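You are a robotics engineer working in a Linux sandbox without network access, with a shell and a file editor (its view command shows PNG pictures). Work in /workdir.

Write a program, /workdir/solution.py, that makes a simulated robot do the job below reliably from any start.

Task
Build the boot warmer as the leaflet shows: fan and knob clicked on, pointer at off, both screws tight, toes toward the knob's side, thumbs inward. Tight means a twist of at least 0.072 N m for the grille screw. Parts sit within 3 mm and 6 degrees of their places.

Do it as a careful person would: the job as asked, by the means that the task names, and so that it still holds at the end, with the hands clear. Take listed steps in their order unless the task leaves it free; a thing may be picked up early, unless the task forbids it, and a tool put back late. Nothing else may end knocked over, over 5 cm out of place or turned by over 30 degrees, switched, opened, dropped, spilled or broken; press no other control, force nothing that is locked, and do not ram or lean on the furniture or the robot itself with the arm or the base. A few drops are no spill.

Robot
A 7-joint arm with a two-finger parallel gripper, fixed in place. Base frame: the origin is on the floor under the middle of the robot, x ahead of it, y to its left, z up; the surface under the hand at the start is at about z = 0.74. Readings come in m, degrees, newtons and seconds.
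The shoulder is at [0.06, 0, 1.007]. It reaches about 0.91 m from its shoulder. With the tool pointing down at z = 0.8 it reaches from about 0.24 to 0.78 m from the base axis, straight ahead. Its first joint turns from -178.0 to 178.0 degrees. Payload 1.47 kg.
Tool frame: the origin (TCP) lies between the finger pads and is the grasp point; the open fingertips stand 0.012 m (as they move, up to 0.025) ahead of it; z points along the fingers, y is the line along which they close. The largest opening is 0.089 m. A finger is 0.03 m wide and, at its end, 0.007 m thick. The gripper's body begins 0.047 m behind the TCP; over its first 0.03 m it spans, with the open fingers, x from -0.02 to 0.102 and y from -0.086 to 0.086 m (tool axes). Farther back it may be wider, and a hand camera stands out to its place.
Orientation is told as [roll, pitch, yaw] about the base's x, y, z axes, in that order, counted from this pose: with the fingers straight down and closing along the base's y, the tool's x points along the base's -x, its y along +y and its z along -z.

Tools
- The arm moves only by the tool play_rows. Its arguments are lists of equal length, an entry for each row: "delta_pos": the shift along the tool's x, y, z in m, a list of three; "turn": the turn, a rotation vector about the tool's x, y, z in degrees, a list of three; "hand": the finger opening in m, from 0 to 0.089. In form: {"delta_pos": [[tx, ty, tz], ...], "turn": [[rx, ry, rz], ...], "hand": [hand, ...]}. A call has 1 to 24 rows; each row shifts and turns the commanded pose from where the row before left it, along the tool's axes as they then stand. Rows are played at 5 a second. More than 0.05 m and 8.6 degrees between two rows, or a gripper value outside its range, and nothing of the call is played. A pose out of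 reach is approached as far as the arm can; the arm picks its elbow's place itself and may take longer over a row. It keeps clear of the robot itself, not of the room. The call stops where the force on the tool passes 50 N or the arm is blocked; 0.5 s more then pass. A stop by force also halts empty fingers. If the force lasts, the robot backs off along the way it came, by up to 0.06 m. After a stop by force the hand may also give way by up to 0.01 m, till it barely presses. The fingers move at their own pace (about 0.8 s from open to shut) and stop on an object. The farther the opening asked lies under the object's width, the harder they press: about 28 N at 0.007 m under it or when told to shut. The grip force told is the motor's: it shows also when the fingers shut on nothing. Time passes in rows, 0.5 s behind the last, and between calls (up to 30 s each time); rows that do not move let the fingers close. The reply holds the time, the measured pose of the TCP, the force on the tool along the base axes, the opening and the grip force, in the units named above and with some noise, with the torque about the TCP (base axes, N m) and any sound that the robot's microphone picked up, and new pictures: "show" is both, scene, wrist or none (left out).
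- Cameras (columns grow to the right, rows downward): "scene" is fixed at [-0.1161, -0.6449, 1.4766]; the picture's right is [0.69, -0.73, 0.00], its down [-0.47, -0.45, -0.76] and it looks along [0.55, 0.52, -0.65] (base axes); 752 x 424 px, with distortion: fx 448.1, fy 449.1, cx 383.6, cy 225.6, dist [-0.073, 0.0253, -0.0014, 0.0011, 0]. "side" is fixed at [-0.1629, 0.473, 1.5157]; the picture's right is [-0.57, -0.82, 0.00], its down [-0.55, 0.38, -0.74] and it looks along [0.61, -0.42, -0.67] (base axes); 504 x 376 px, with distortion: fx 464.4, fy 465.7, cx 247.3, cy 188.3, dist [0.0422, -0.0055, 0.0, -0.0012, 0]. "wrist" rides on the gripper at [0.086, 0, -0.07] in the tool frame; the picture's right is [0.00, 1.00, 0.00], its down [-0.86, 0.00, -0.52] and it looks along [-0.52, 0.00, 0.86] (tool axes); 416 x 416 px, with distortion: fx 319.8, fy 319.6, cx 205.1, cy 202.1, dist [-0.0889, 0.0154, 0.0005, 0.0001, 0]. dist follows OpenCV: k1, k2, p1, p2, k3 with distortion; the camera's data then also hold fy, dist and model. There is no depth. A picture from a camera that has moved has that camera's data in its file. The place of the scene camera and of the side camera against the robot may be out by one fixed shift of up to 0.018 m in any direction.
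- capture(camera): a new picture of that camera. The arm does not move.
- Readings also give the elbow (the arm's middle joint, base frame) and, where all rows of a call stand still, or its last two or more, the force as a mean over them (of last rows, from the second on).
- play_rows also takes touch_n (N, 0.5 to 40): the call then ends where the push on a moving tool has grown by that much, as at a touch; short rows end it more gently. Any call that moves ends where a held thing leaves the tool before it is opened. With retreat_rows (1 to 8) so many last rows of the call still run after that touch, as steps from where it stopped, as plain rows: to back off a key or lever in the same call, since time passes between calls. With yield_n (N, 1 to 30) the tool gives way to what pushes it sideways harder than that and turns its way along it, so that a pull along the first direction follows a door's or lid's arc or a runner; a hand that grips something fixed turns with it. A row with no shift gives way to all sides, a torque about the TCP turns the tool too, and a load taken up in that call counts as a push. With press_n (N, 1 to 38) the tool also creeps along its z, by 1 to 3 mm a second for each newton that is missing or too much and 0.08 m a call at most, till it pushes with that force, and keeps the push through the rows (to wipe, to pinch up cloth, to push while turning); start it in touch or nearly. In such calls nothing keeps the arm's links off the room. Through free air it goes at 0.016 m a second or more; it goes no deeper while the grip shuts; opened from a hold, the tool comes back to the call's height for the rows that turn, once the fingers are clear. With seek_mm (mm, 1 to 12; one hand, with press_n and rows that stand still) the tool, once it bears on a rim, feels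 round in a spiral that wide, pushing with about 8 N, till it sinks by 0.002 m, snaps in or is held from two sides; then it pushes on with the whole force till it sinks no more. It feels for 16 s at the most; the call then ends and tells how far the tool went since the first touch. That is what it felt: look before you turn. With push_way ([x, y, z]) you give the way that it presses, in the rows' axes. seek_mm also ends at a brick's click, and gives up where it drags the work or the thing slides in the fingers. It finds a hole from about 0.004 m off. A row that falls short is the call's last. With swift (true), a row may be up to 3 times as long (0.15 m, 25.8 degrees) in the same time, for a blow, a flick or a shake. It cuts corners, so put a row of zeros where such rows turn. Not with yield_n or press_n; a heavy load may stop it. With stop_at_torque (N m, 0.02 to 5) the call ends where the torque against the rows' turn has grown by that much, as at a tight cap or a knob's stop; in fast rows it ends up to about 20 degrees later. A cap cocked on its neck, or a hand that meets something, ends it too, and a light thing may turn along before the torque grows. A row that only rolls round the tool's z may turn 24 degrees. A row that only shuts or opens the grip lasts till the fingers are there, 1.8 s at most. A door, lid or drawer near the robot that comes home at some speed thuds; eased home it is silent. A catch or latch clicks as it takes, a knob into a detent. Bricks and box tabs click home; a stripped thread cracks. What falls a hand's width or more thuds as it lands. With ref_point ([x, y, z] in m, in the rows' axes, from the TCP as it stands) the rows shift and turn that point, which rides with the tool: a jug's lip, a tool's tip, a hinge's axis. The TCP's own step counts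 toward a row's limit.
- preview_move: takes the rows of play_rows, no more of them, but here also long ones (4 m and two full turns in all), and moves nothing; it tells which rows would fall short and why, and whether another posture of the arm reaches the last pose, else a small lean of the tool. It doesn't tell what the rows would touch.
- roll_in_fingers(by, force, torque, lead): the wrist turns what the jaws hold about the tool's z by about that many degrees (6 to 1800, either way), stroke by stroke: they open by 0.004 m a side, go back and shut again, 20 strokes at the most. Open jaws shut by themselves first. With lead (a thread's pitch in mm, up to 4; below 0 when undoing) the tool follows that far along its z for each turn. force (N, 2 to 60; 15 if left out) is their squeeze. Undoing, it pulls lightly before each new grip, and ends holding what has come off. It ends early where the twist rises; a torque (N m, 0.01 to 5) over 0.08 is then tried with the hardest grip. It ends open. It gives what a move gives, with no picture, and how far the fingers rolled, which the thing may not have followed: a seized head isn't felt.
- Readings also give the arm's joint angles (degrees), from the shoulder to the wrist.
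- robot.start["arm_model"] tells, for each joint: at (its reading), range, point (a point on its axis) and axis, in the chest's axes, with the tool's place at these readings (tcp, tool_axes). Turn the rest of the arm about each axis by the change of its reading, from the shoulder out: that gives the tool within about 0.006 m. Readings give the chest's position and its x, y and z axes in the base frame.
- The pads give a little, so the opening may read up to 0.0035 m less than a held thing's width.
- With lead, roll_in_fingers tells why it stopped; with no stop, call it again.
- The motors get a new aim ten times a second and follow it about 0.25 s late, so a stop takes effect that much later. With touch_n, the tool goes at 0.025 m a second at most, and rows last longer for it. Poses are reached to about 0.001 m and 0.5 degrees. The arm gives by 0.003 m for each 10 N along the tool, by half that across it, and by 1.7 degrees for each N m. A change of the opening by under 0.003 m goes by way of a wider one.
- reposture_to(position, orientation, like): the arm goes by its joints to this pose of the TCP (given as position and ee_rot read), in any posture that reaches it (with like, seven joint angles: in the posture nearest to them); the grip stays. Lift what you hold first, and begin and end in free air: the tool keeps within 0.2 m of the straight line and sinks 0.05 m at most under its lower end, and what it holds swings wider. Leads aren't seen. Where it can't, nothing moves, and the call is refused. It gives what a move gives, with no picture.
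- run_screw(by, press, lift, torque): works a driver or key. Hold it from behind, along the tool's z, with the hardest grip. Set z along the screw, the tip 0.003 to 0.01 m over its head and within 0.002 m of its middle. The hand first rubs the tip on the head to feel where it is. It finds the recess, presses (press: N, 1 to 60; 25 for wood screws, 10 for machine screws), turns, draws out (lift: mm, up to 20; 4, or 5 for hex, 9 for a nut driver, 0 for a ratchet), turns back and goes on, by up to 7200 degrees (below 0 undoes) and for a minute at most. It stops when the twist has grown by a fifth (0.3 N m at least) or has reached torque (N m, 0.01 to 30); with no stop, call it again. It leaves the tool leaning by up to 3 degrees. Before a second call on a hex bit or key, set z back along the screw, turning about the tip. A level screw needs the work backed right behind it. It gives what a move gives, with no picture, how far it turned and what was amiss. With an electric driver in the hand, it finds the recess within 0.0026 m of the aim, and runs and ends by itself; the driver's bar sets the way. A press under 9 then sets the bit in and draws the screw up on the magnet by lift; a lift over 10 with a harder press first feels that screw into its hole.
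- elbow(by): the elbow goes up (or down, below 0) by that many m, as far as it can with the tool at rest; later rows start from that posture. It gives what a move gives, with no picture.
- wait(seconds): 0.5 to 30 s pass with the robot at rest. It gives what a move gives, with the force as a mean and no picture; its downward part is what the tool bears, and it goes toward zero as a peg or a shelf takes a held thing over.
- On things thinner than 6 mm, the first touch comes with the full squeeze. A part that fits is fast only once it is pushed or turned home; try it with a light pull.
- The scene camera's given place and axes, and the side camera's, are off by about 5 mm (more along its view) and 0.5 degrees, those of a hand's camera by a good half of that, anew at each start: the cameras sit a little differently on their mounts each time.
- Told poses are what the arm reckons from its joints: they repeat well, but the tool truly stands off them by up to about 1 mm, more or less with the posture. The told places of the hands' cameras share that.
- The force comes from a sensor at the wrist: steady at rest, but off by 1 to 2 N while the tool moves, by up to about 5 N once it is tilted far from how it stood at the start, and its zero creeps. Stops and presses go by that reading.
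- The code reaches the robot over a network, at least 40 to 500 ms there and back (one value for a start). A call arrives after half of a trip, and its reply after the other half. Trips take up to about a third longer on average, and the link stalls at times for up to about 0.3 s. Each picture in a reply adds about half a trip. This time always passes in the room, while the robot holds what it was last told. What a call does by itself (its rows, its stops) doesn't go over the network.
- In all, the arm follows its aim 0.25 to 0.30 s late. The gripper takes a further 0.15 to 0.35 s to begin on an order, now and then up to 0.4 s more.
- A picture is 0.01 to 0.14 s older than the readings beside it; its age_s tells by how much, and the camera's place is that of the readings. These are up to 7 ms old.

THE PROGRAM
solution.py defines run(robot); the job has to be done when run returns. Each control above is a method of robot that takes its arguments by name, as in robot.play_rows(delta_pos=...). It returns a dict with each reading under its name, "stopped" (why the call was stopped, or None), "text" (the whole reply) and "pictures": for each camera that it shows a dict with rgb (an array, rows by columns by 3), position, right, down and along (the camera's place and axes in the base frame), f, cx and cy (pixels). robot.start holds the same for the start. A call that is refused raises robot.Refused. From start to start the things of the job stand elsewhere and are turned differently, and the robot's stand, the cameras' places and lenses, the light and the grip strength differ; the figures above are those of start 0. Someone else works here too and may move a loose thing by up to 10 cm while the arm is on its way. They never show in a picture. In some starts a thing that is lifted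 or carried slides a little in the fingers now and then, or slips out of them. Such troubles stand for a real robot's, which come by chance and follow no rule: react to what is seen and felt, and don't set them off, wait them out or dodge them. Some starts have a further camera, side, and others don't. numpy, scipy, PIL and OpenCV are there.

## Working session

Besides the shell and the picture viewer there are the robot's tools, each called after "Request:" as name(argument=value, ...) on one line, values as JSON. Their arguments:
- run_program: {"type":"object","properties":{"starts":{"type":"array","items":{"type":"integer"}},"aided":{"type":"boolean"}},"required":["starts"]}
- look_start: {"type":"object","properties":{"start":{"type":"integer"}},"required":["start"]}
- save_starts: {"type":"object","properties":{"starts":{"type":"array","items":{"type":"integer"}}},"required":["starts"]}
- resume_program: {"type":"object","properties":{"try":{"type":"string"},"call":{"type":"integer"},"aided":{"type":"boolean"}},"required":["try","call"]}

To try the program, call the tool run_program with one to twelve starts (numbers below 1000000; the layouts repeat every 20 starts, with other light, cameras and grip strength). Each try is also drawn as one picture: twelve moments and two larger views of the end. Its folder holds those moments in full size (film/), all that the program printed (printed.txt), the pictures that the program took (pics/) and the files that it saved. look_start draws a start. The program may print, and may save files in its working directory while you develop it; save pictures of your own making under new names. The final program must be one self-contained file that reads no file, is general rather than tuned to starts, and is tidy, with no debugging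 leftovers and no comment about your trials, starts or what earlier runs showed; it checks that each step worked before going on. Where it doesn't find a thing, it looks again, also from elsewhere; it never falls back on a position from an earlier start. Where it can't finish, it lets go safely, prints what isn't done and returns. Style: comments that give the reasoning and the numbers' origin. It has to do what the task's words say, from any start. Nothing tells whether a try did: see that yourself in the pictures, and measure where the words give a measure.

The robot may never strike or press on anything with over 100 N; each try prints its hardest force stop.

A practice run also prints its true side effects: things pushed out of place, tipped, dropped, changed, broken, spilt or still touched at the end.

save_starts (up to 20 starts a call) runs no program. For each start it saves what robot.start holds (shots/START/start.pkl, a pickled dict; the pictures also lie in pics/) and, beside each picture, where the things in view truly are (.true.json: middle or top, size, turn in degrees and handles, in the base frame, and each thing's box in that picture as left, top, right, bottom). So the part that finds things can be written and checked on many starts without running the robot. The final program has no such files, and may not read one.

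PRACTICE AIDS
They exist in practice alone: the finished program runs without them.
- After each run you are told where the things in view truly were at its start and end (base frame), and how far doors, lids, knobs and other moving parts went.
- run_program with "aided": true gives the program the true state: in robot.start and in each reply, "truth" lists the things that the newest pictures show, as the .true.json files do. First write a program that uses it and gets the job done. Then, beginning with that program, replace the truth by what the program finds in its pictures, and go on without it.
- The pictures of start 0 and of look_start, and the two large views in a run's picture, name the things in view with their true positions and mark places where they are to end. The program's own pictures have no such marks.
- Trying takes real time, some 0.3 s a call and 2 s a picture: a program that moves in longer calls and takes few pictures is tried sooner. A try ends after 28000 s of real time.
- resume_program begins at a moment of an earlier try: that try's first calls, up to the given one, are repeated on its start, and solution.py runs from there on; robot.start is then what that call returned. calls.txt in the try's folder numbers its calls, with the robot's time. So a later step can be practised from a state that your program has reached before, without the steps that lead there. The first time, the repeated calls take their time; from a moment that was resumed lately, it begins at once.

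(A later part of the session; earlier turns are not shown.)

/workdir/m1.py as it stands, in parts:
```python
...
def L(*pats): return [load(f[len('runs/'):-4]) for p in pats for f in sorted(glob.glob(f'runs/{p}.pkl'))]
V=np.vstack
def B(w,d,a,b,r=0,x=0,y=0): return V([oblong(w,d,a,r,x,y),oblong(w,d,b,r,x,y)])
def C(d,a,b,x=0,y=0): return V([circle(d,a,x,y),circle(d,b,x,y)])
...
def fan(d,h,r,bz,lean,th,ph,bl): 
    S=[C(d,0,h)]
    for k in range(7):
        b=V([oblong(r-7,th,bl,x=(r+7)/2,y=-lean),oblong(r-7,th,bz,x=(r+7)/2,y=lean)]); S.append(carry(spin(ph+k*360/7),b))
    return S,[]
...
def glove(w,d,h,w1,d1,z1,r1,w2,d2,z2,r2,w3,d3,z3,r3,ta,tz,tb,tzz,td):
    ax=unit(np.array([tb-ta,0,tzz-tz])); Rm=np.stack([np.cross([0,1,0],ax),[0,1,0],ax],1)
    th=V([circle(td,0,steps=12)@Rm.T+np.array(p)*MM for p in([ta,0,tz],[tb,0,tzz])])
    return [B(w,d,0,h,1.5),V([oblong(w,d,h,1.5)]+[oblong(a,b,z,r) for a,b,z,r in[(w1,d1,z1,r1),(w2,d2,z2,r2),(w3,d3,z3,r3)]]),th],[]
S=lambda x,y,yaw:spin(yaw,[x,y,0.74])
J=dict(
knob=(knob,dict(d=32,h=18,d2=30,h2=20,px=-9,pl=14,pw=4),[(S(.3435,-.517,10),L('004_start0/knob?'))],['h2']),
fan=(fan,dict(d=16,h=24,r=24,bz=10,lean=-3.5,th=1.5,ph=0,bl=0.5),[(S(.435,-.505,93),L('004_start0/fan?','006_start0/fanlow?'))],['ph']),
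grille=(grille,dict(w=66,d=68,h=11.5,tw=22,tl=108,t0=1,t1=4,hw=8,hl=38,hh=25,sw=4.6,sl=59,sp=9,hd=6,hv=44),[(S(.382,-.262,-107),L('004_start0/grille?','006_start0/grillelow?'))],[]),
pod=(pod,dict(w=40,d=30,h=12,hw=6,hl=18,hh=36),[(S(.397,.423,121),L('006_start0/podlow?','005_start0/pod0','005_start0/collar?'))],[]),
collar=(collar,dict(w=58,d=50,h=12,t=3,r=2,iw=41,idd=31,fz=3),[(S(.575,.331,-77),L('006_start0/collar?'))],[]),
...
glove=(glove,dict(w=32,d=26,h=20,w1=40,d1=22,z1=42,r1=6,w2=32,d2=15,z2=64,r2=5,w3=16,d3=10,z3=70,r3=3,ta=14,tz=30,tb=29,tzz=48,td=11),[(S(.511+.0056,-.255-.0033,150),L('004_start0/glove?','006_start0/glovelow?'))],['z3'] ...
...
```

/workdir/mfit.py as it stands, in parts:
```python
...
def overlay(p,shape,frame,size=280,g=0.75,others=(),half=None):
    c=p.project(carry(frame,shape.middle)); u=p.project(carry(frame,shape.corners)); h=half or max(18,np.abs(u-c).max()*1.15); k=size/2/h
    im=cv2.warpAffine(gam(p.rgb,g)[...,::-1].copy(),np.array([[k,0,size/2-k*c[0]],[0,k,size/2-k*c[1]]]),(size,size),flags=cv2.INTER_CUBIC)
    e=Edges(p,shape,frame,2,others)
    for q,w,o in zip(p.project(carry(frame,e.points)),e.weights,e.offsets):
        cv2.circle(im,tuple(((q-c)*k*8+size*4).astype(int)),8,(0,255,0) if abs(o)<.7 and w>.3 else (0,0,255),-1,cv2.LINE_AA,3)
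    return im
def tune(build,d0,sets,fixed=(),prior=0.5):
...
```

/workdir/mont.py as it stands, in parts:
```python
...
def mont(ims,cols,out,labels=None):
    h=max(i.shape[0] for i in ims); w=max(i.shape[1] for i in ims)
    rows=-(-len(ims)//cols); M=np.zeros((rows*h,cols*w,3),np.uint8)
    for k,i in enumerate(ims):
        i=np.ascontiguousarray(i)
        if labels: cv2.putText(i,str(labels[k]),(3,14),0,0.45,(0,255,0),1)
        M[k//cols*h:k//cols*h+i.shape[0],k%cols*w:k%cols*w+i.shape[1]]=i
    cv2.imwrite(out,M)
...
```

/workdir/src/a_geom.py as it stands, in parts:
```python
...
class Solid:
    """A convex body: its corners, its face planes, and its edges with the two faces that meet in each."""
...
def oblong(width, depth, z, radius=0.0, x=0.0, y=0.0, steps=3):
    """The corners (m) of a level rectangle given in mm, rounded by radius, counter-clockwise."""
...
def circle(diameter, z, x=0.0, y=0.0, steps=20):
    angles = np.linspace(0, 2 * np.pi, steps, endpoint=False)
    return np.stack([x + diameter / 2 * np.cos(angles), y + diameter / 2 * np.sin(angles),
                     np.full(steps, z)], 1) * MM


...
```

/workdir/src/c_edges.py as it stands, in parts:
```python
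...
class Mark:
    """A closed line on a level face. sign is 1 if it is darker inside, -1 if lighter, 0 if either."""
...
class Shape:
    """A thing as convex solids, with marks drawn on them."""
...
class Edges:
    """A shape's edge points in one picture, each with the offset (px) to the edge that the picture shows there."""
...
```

View /workdir/v/a.png

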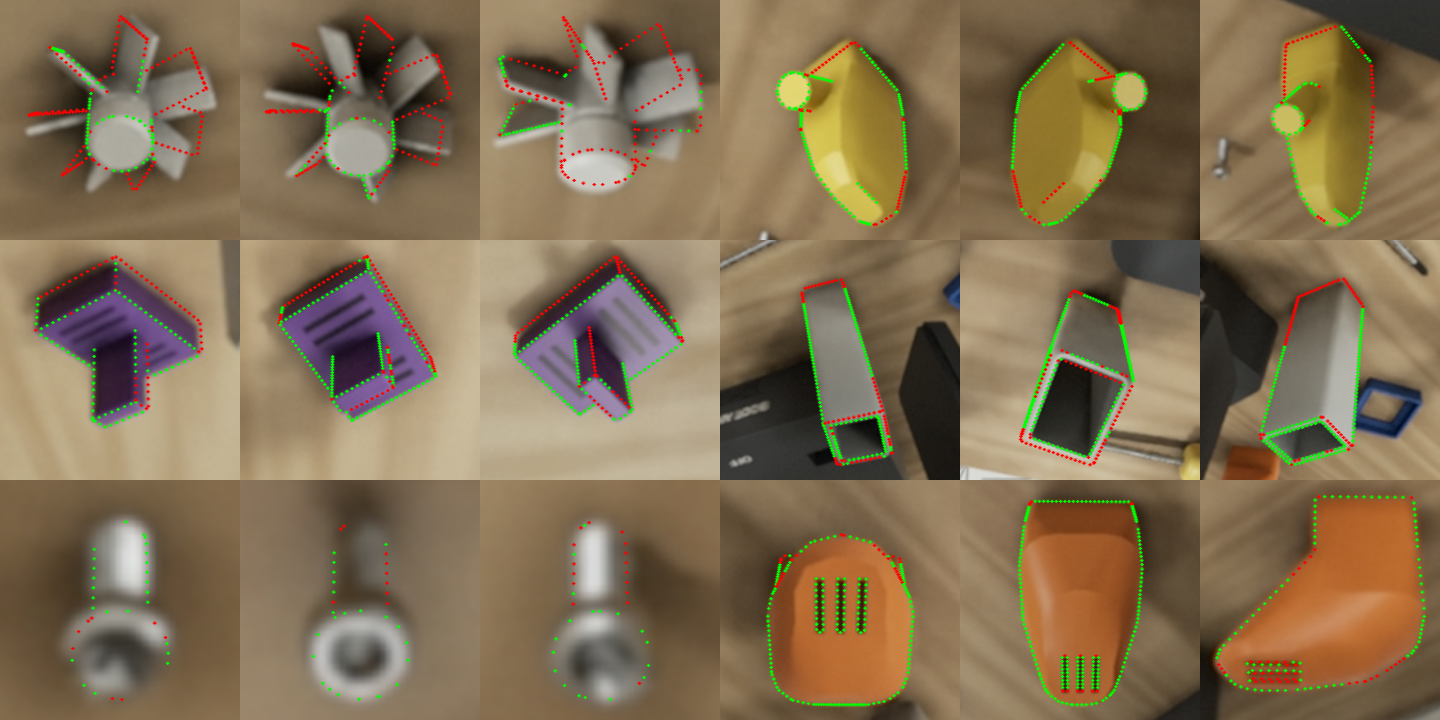

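```bash
cd /workdir; cat > m4.py <<'E'
import sys; sys.argv=sys.argv[:1]
src=open('m1.py').read().split('ims=[]')[0]; exec(src)
ims=[]
def tube2(w,d,h,r,t,c,ch): return [V([B(w,d,ch,h-ch,r),B(w-2*c,d-2*c,0,h,r)])],[Mark(oblong(w-2*t,d-2*t,h),1)]
def blk(w,d,h,r,hx,hd): return [B(w,d,0,h,r)],[Mark(circle(hd,h,s*hx),1) for s in(-1,1)]
def glove2(c,ch,w,d,h,w1,d1,z1,r1,w2,d2,z2,r2,w3,d3,z3,r3,ta,tz,tb,tzz,td):
    s,m=glove(w,d,h,w1,d1,z1,r1,w2,d2,z2,r2,w3,d3,z3,r3,ta,tz,tb,tzz,td); s[0]=V([B(w,d,ch,h,1.5),oblong(w-2*c,d-2*c,0,1.5)]); return s,m
def scr(d,a,b,d2,s): return [V([C(d,a,b),circle(d2,20)]),C(s,0,a)],[]
p=L('006_start0/block?'); 
best=max((fit(Shape([Solid(a) for a in blk(80,35,13,4,18,5)[0]]),S(x,y,yaw),p,reaches=(12,8,5,3,2)) for yaw in range(50,130,15) for x in (.44,.455,.47) for y in (-.37,-.35,-.33)),key=lambda a:a[1]); print(best[1])
J['blk']=(blk,dict(w=80,d=35,h=13,r=4,hx=18,hd=5),[(best[0],p)],[])
J['fan']=(fan,dict(d=16,h=24,r=24.5,bz=10,lean=-3.3,th=1.5,ph=0,bl=0.5),[(S(.4347,-.5055,-5),J['fan'][2][0][1])],['ph','th','h'])
J['btube']=(tube2,dict(w=40,d=30,h=110,r=2,t=3,c=1,ch=3),J['btube'][2],['w','d','h'])
J['gtube']=(tube2,dict(w=25,d=19,h=65,r=2,t=3,c=1,ch=3),J['gtube'][2],['w','d','h'])
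J['glove']=(glove2,dict(c=0.5,ch=2,w=32,d=26,h=19.2,w1=38.1,d1=18.1,z1=43.8,r1=4.6,w2=29.1,d2=10.3,z2=64.4,r2=2.1,w3=17.2,d3=8.2,z3=70,r3=3.4,ta=14.6,tz=28.9,tb=29.4,tzz=46.3,td=11),J['glove'][2],['z3','d'])
for k in ['fan','blk','btube','gtube','glove']:
    b,d,sets,fx=J[k]; sh,F=tune(b,d,sets,fx)
    ps=sets[0][1]; ims+=[overlay(ps[i],sh,F[0],220) for i in np.linspace(0,len(ps)-1,3).round().astype(int)]
mont(ims,6,'v/a.png')
E
python m4.py
```

```text
Traceback (most recent call last):
  File "/workdir/m4.py", line 10, in <module>
    best=max((fit(Shape([Solid(a) for a in blk(80,35,13,4,18,5)[0]]),S(x,y,yaw),p,reaches=(12,8,5,3,2)) for yaw in range(50,130,15) for x in (.44,.455,.47) for y in (-.37,-.35,-.33)),key=lambda a:a[1]); print(best[1])
  File "/workdir/m4.py", line 10, in <genexpr>
    best=max((fit(Shape([Solid(a) for a in blk(80,35,13,4,18,5)[0]]),S(x,y,yaw),p,reaches=(12,8,5,3,2)) for yaw in range(50,130,15) for x in (.44,.455,.47) for y in (-.37,-.35,-.33)),key=lambda a:a[1]); print(best[1])
              ~~~^^^^^^^^^^^^^^^^^^^^^^^^^^^^^^^^^^^^^^^^^^^^^^^^^^^^^^^^^^^^^^^^^^^^^^^^^^^^^^^^^^^^^^
  File "<string>", line 179, in fit
ValueError: need at least one array to concatenate
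```

View /workdir/v/a.png

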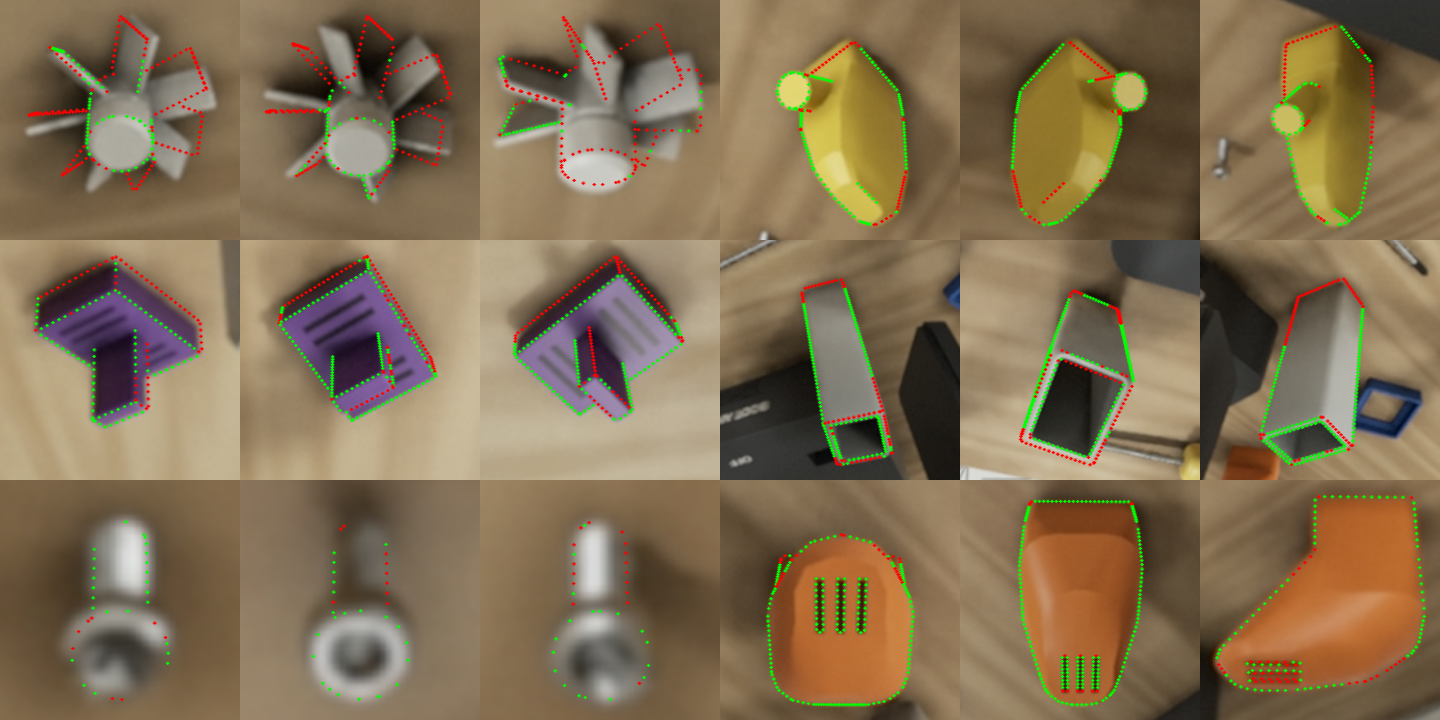

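```bash
cd /workdir; sed -i "s#006_start0/block?#004_start0/block?#" m4.py; python m4.py
```

```text
0.2781443034457053
fan {'d': 15.4, 'h': 24.0, 'r': 25.9, 'bz': 11.1, 'lean': -2.6, 'th': 1.5, 'ph': 0.0, 'bl': 0.2} med 0.1 [([434.5, -506.9], -10.2)]
blk {'w': 79.9, 'd': 36.1, 'h': 15.8, 'r': 4.1, 'hx': 20.0, 'hd': 4.6} med 0.14 [([433.3, -370.5], 90.0)]
tube2 {'w': 40.0, 'd': 30.0, 'h': 110.0, 'r': 3.6, 't': 3.4, 'c': 1.0, 'ch': 3.9} med 0.25 [([382.0, 85.1], -8.7)]
tube2 {'w': 25.0, 'd': 19.0, 'h': 65.0, 'r': 4.0, 't': 3.4, 'c': 1.1, 'ch': 3.1} med 0.19 [([600.3, 259.3], -13.9)]
glove2 {'c': 0.4, 'ch': 9.1, 'w': 30.2, 'd': 26.0, 'h': 19.3, 'w1': 38.0, 'd1': 17.6, 'z1': 44.5, 'r1': 4.7, 'w2': 28.8, 'd2': 10.3, 'z2': 64.5, 'r2': 1.9, 'w3': 17.4, 'd3': 8.2, 'z3': 70.0, 'r3': 3.5, 'ta': 14.5, 'tz': 29.0, 'tb': 29.3, 'tzz': 46.3, 'td': 11.1} med 0.34 [([516.3, -259.6], 149.8)]
```

View /workdir/v/a.png

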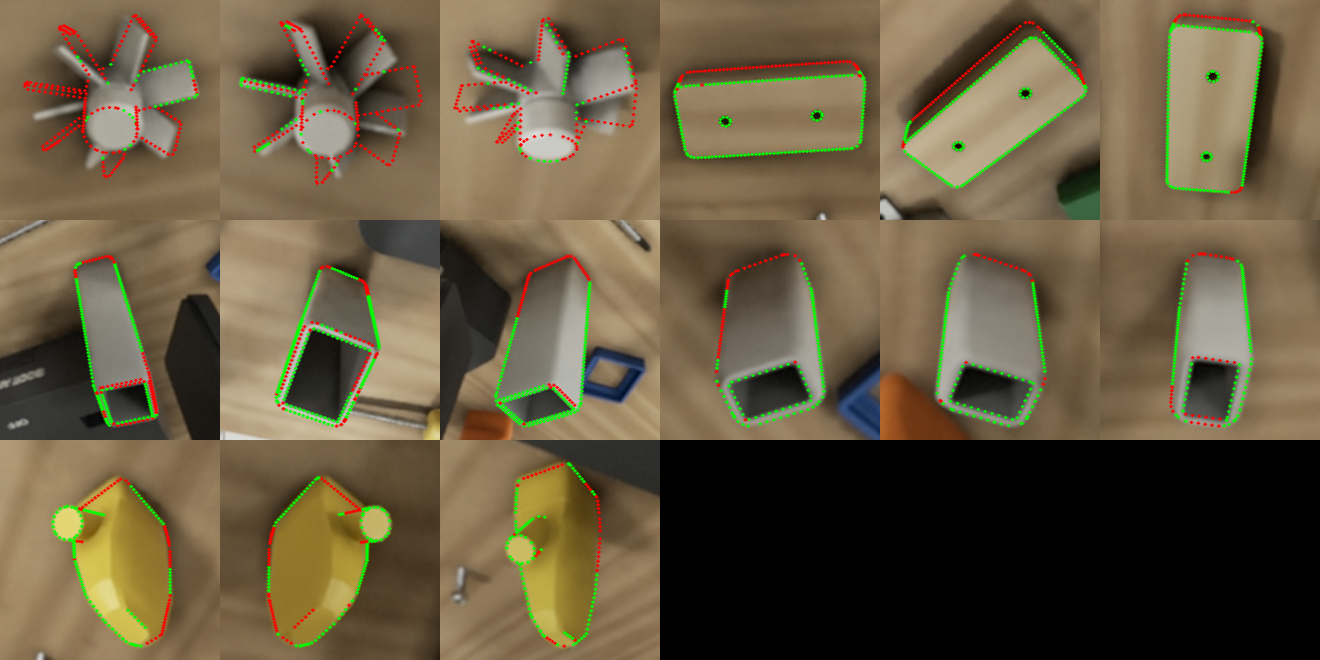

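```bash
cd /workdir; cat > m4.py <<'E'
import sys; sys.argv=sys.argv[:1]
src=open('m1.py').read().split('ims=[]')[0]; exec(src)
ps=J['fan'][2][0][1]
hub=Shape([Solid(C(16,14,24))]); F,s=fit(hub,S(.4347,-.5055,0),ps); print(F[:2,3],s)
res=[]
for lean in (-4,-3,-2,2,3,4):
  for bl,bz in ((0,8),(0,10),(1,12),(2,14),(3,11)):
    sh=Shape([Solid(a) for a in fan(16,24,24.5,bz,lean,1.5,0,bl)[0]])
    for yaw in range(0,51,3):
        G=S(*F[:2,3],yaw); E=[Edges(p,sh,G,2) for p in ps]; res.append((np.mean(np.concatenate([e.weights*(np.abs(e.offsets)<1) for e in E])),lean,bl,bz,yaw))
res.sort(reverse=True); print(np.round(res[:6],2))
_,lean,bl,bz,yaw=res[0]
sh,Fs=tune(fan,dict(d=16,h=24,r=24.5,bz=bz,lean=lean,th=1.5,ph=0,bl=bl),[(S(*F[:2,3],yaw),ps)],['ph','th','h','d'],prior=2)
mont([overlay(p,sh,Fs[0],300) for p in ps[:4]+ps[5:7]],6,'v/a.png')
E
python m4.py
```

```text
[ 0.43441009 -0.50553875] 0.4189361122747262
[[ 0.23 -4.    0.    8.   30.  ]
 [ 0.23 -3.    0.    8.   27.  ]
 [ 0.23 -3.    1.   12.   39.  ]
 [ 0.23 -2.    0.    8.   42.  ]
 [ 0.22 -2.    3.   11.   48.  ]
 [ 0.22 -4.    0.    8.   24.  ]]
fan {'d': 16.0, 'h': 24.0, 'r': 25.6, 'bz': 9.8, 'lean': -4.0, 'th': 1.5, 'ph': 0.0, 'bl': 1.4} med 0.07 [([433.5, -505.4], 28.2)]
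```

View /workdir/v/a.png

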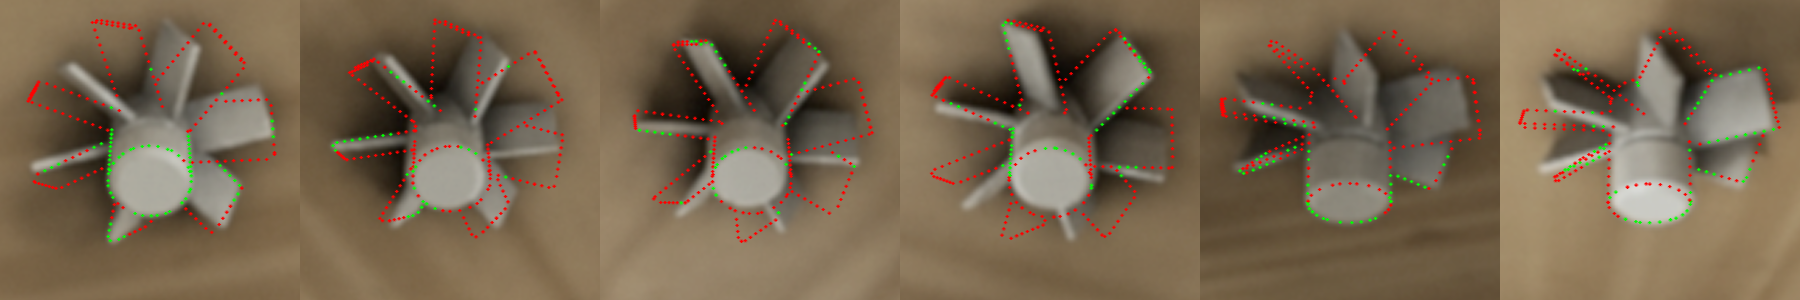

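```bash
cd /workdir; sed -i 's/for k in range(7):/for k in range(6):/; s#k\*360/7#k*60#' m1.py; sed -i 's/range(0,51,3)/range(0,60,3)/' m4.py; python m4.py
```

```text
[ 0.43441009 -0.50553875] 0.4189361122747262
[[ 0.61 -3.    0.   10.   33.  ]
 [ 0.51 -2.    3.   11.   30.  ]
 [ 0.5  -3.    3.   11.   33.  ]
 [ 0.46 -2.    0.    8.   33.  ]
 [ 0.45 -3.    1.   12.   33.  ]
 [ 0.45 -2.    0.   10.   30.  ]]
fan {'d': 16.0, 'h': 24.0, 'r': 24.6, 'bz': 10.2, 'lean': -3.0, 'th': 1.5, 'ph': 0.0, 'bl': 0.9} med 0.37 [([434.6, -505.5], 32.9)]
```

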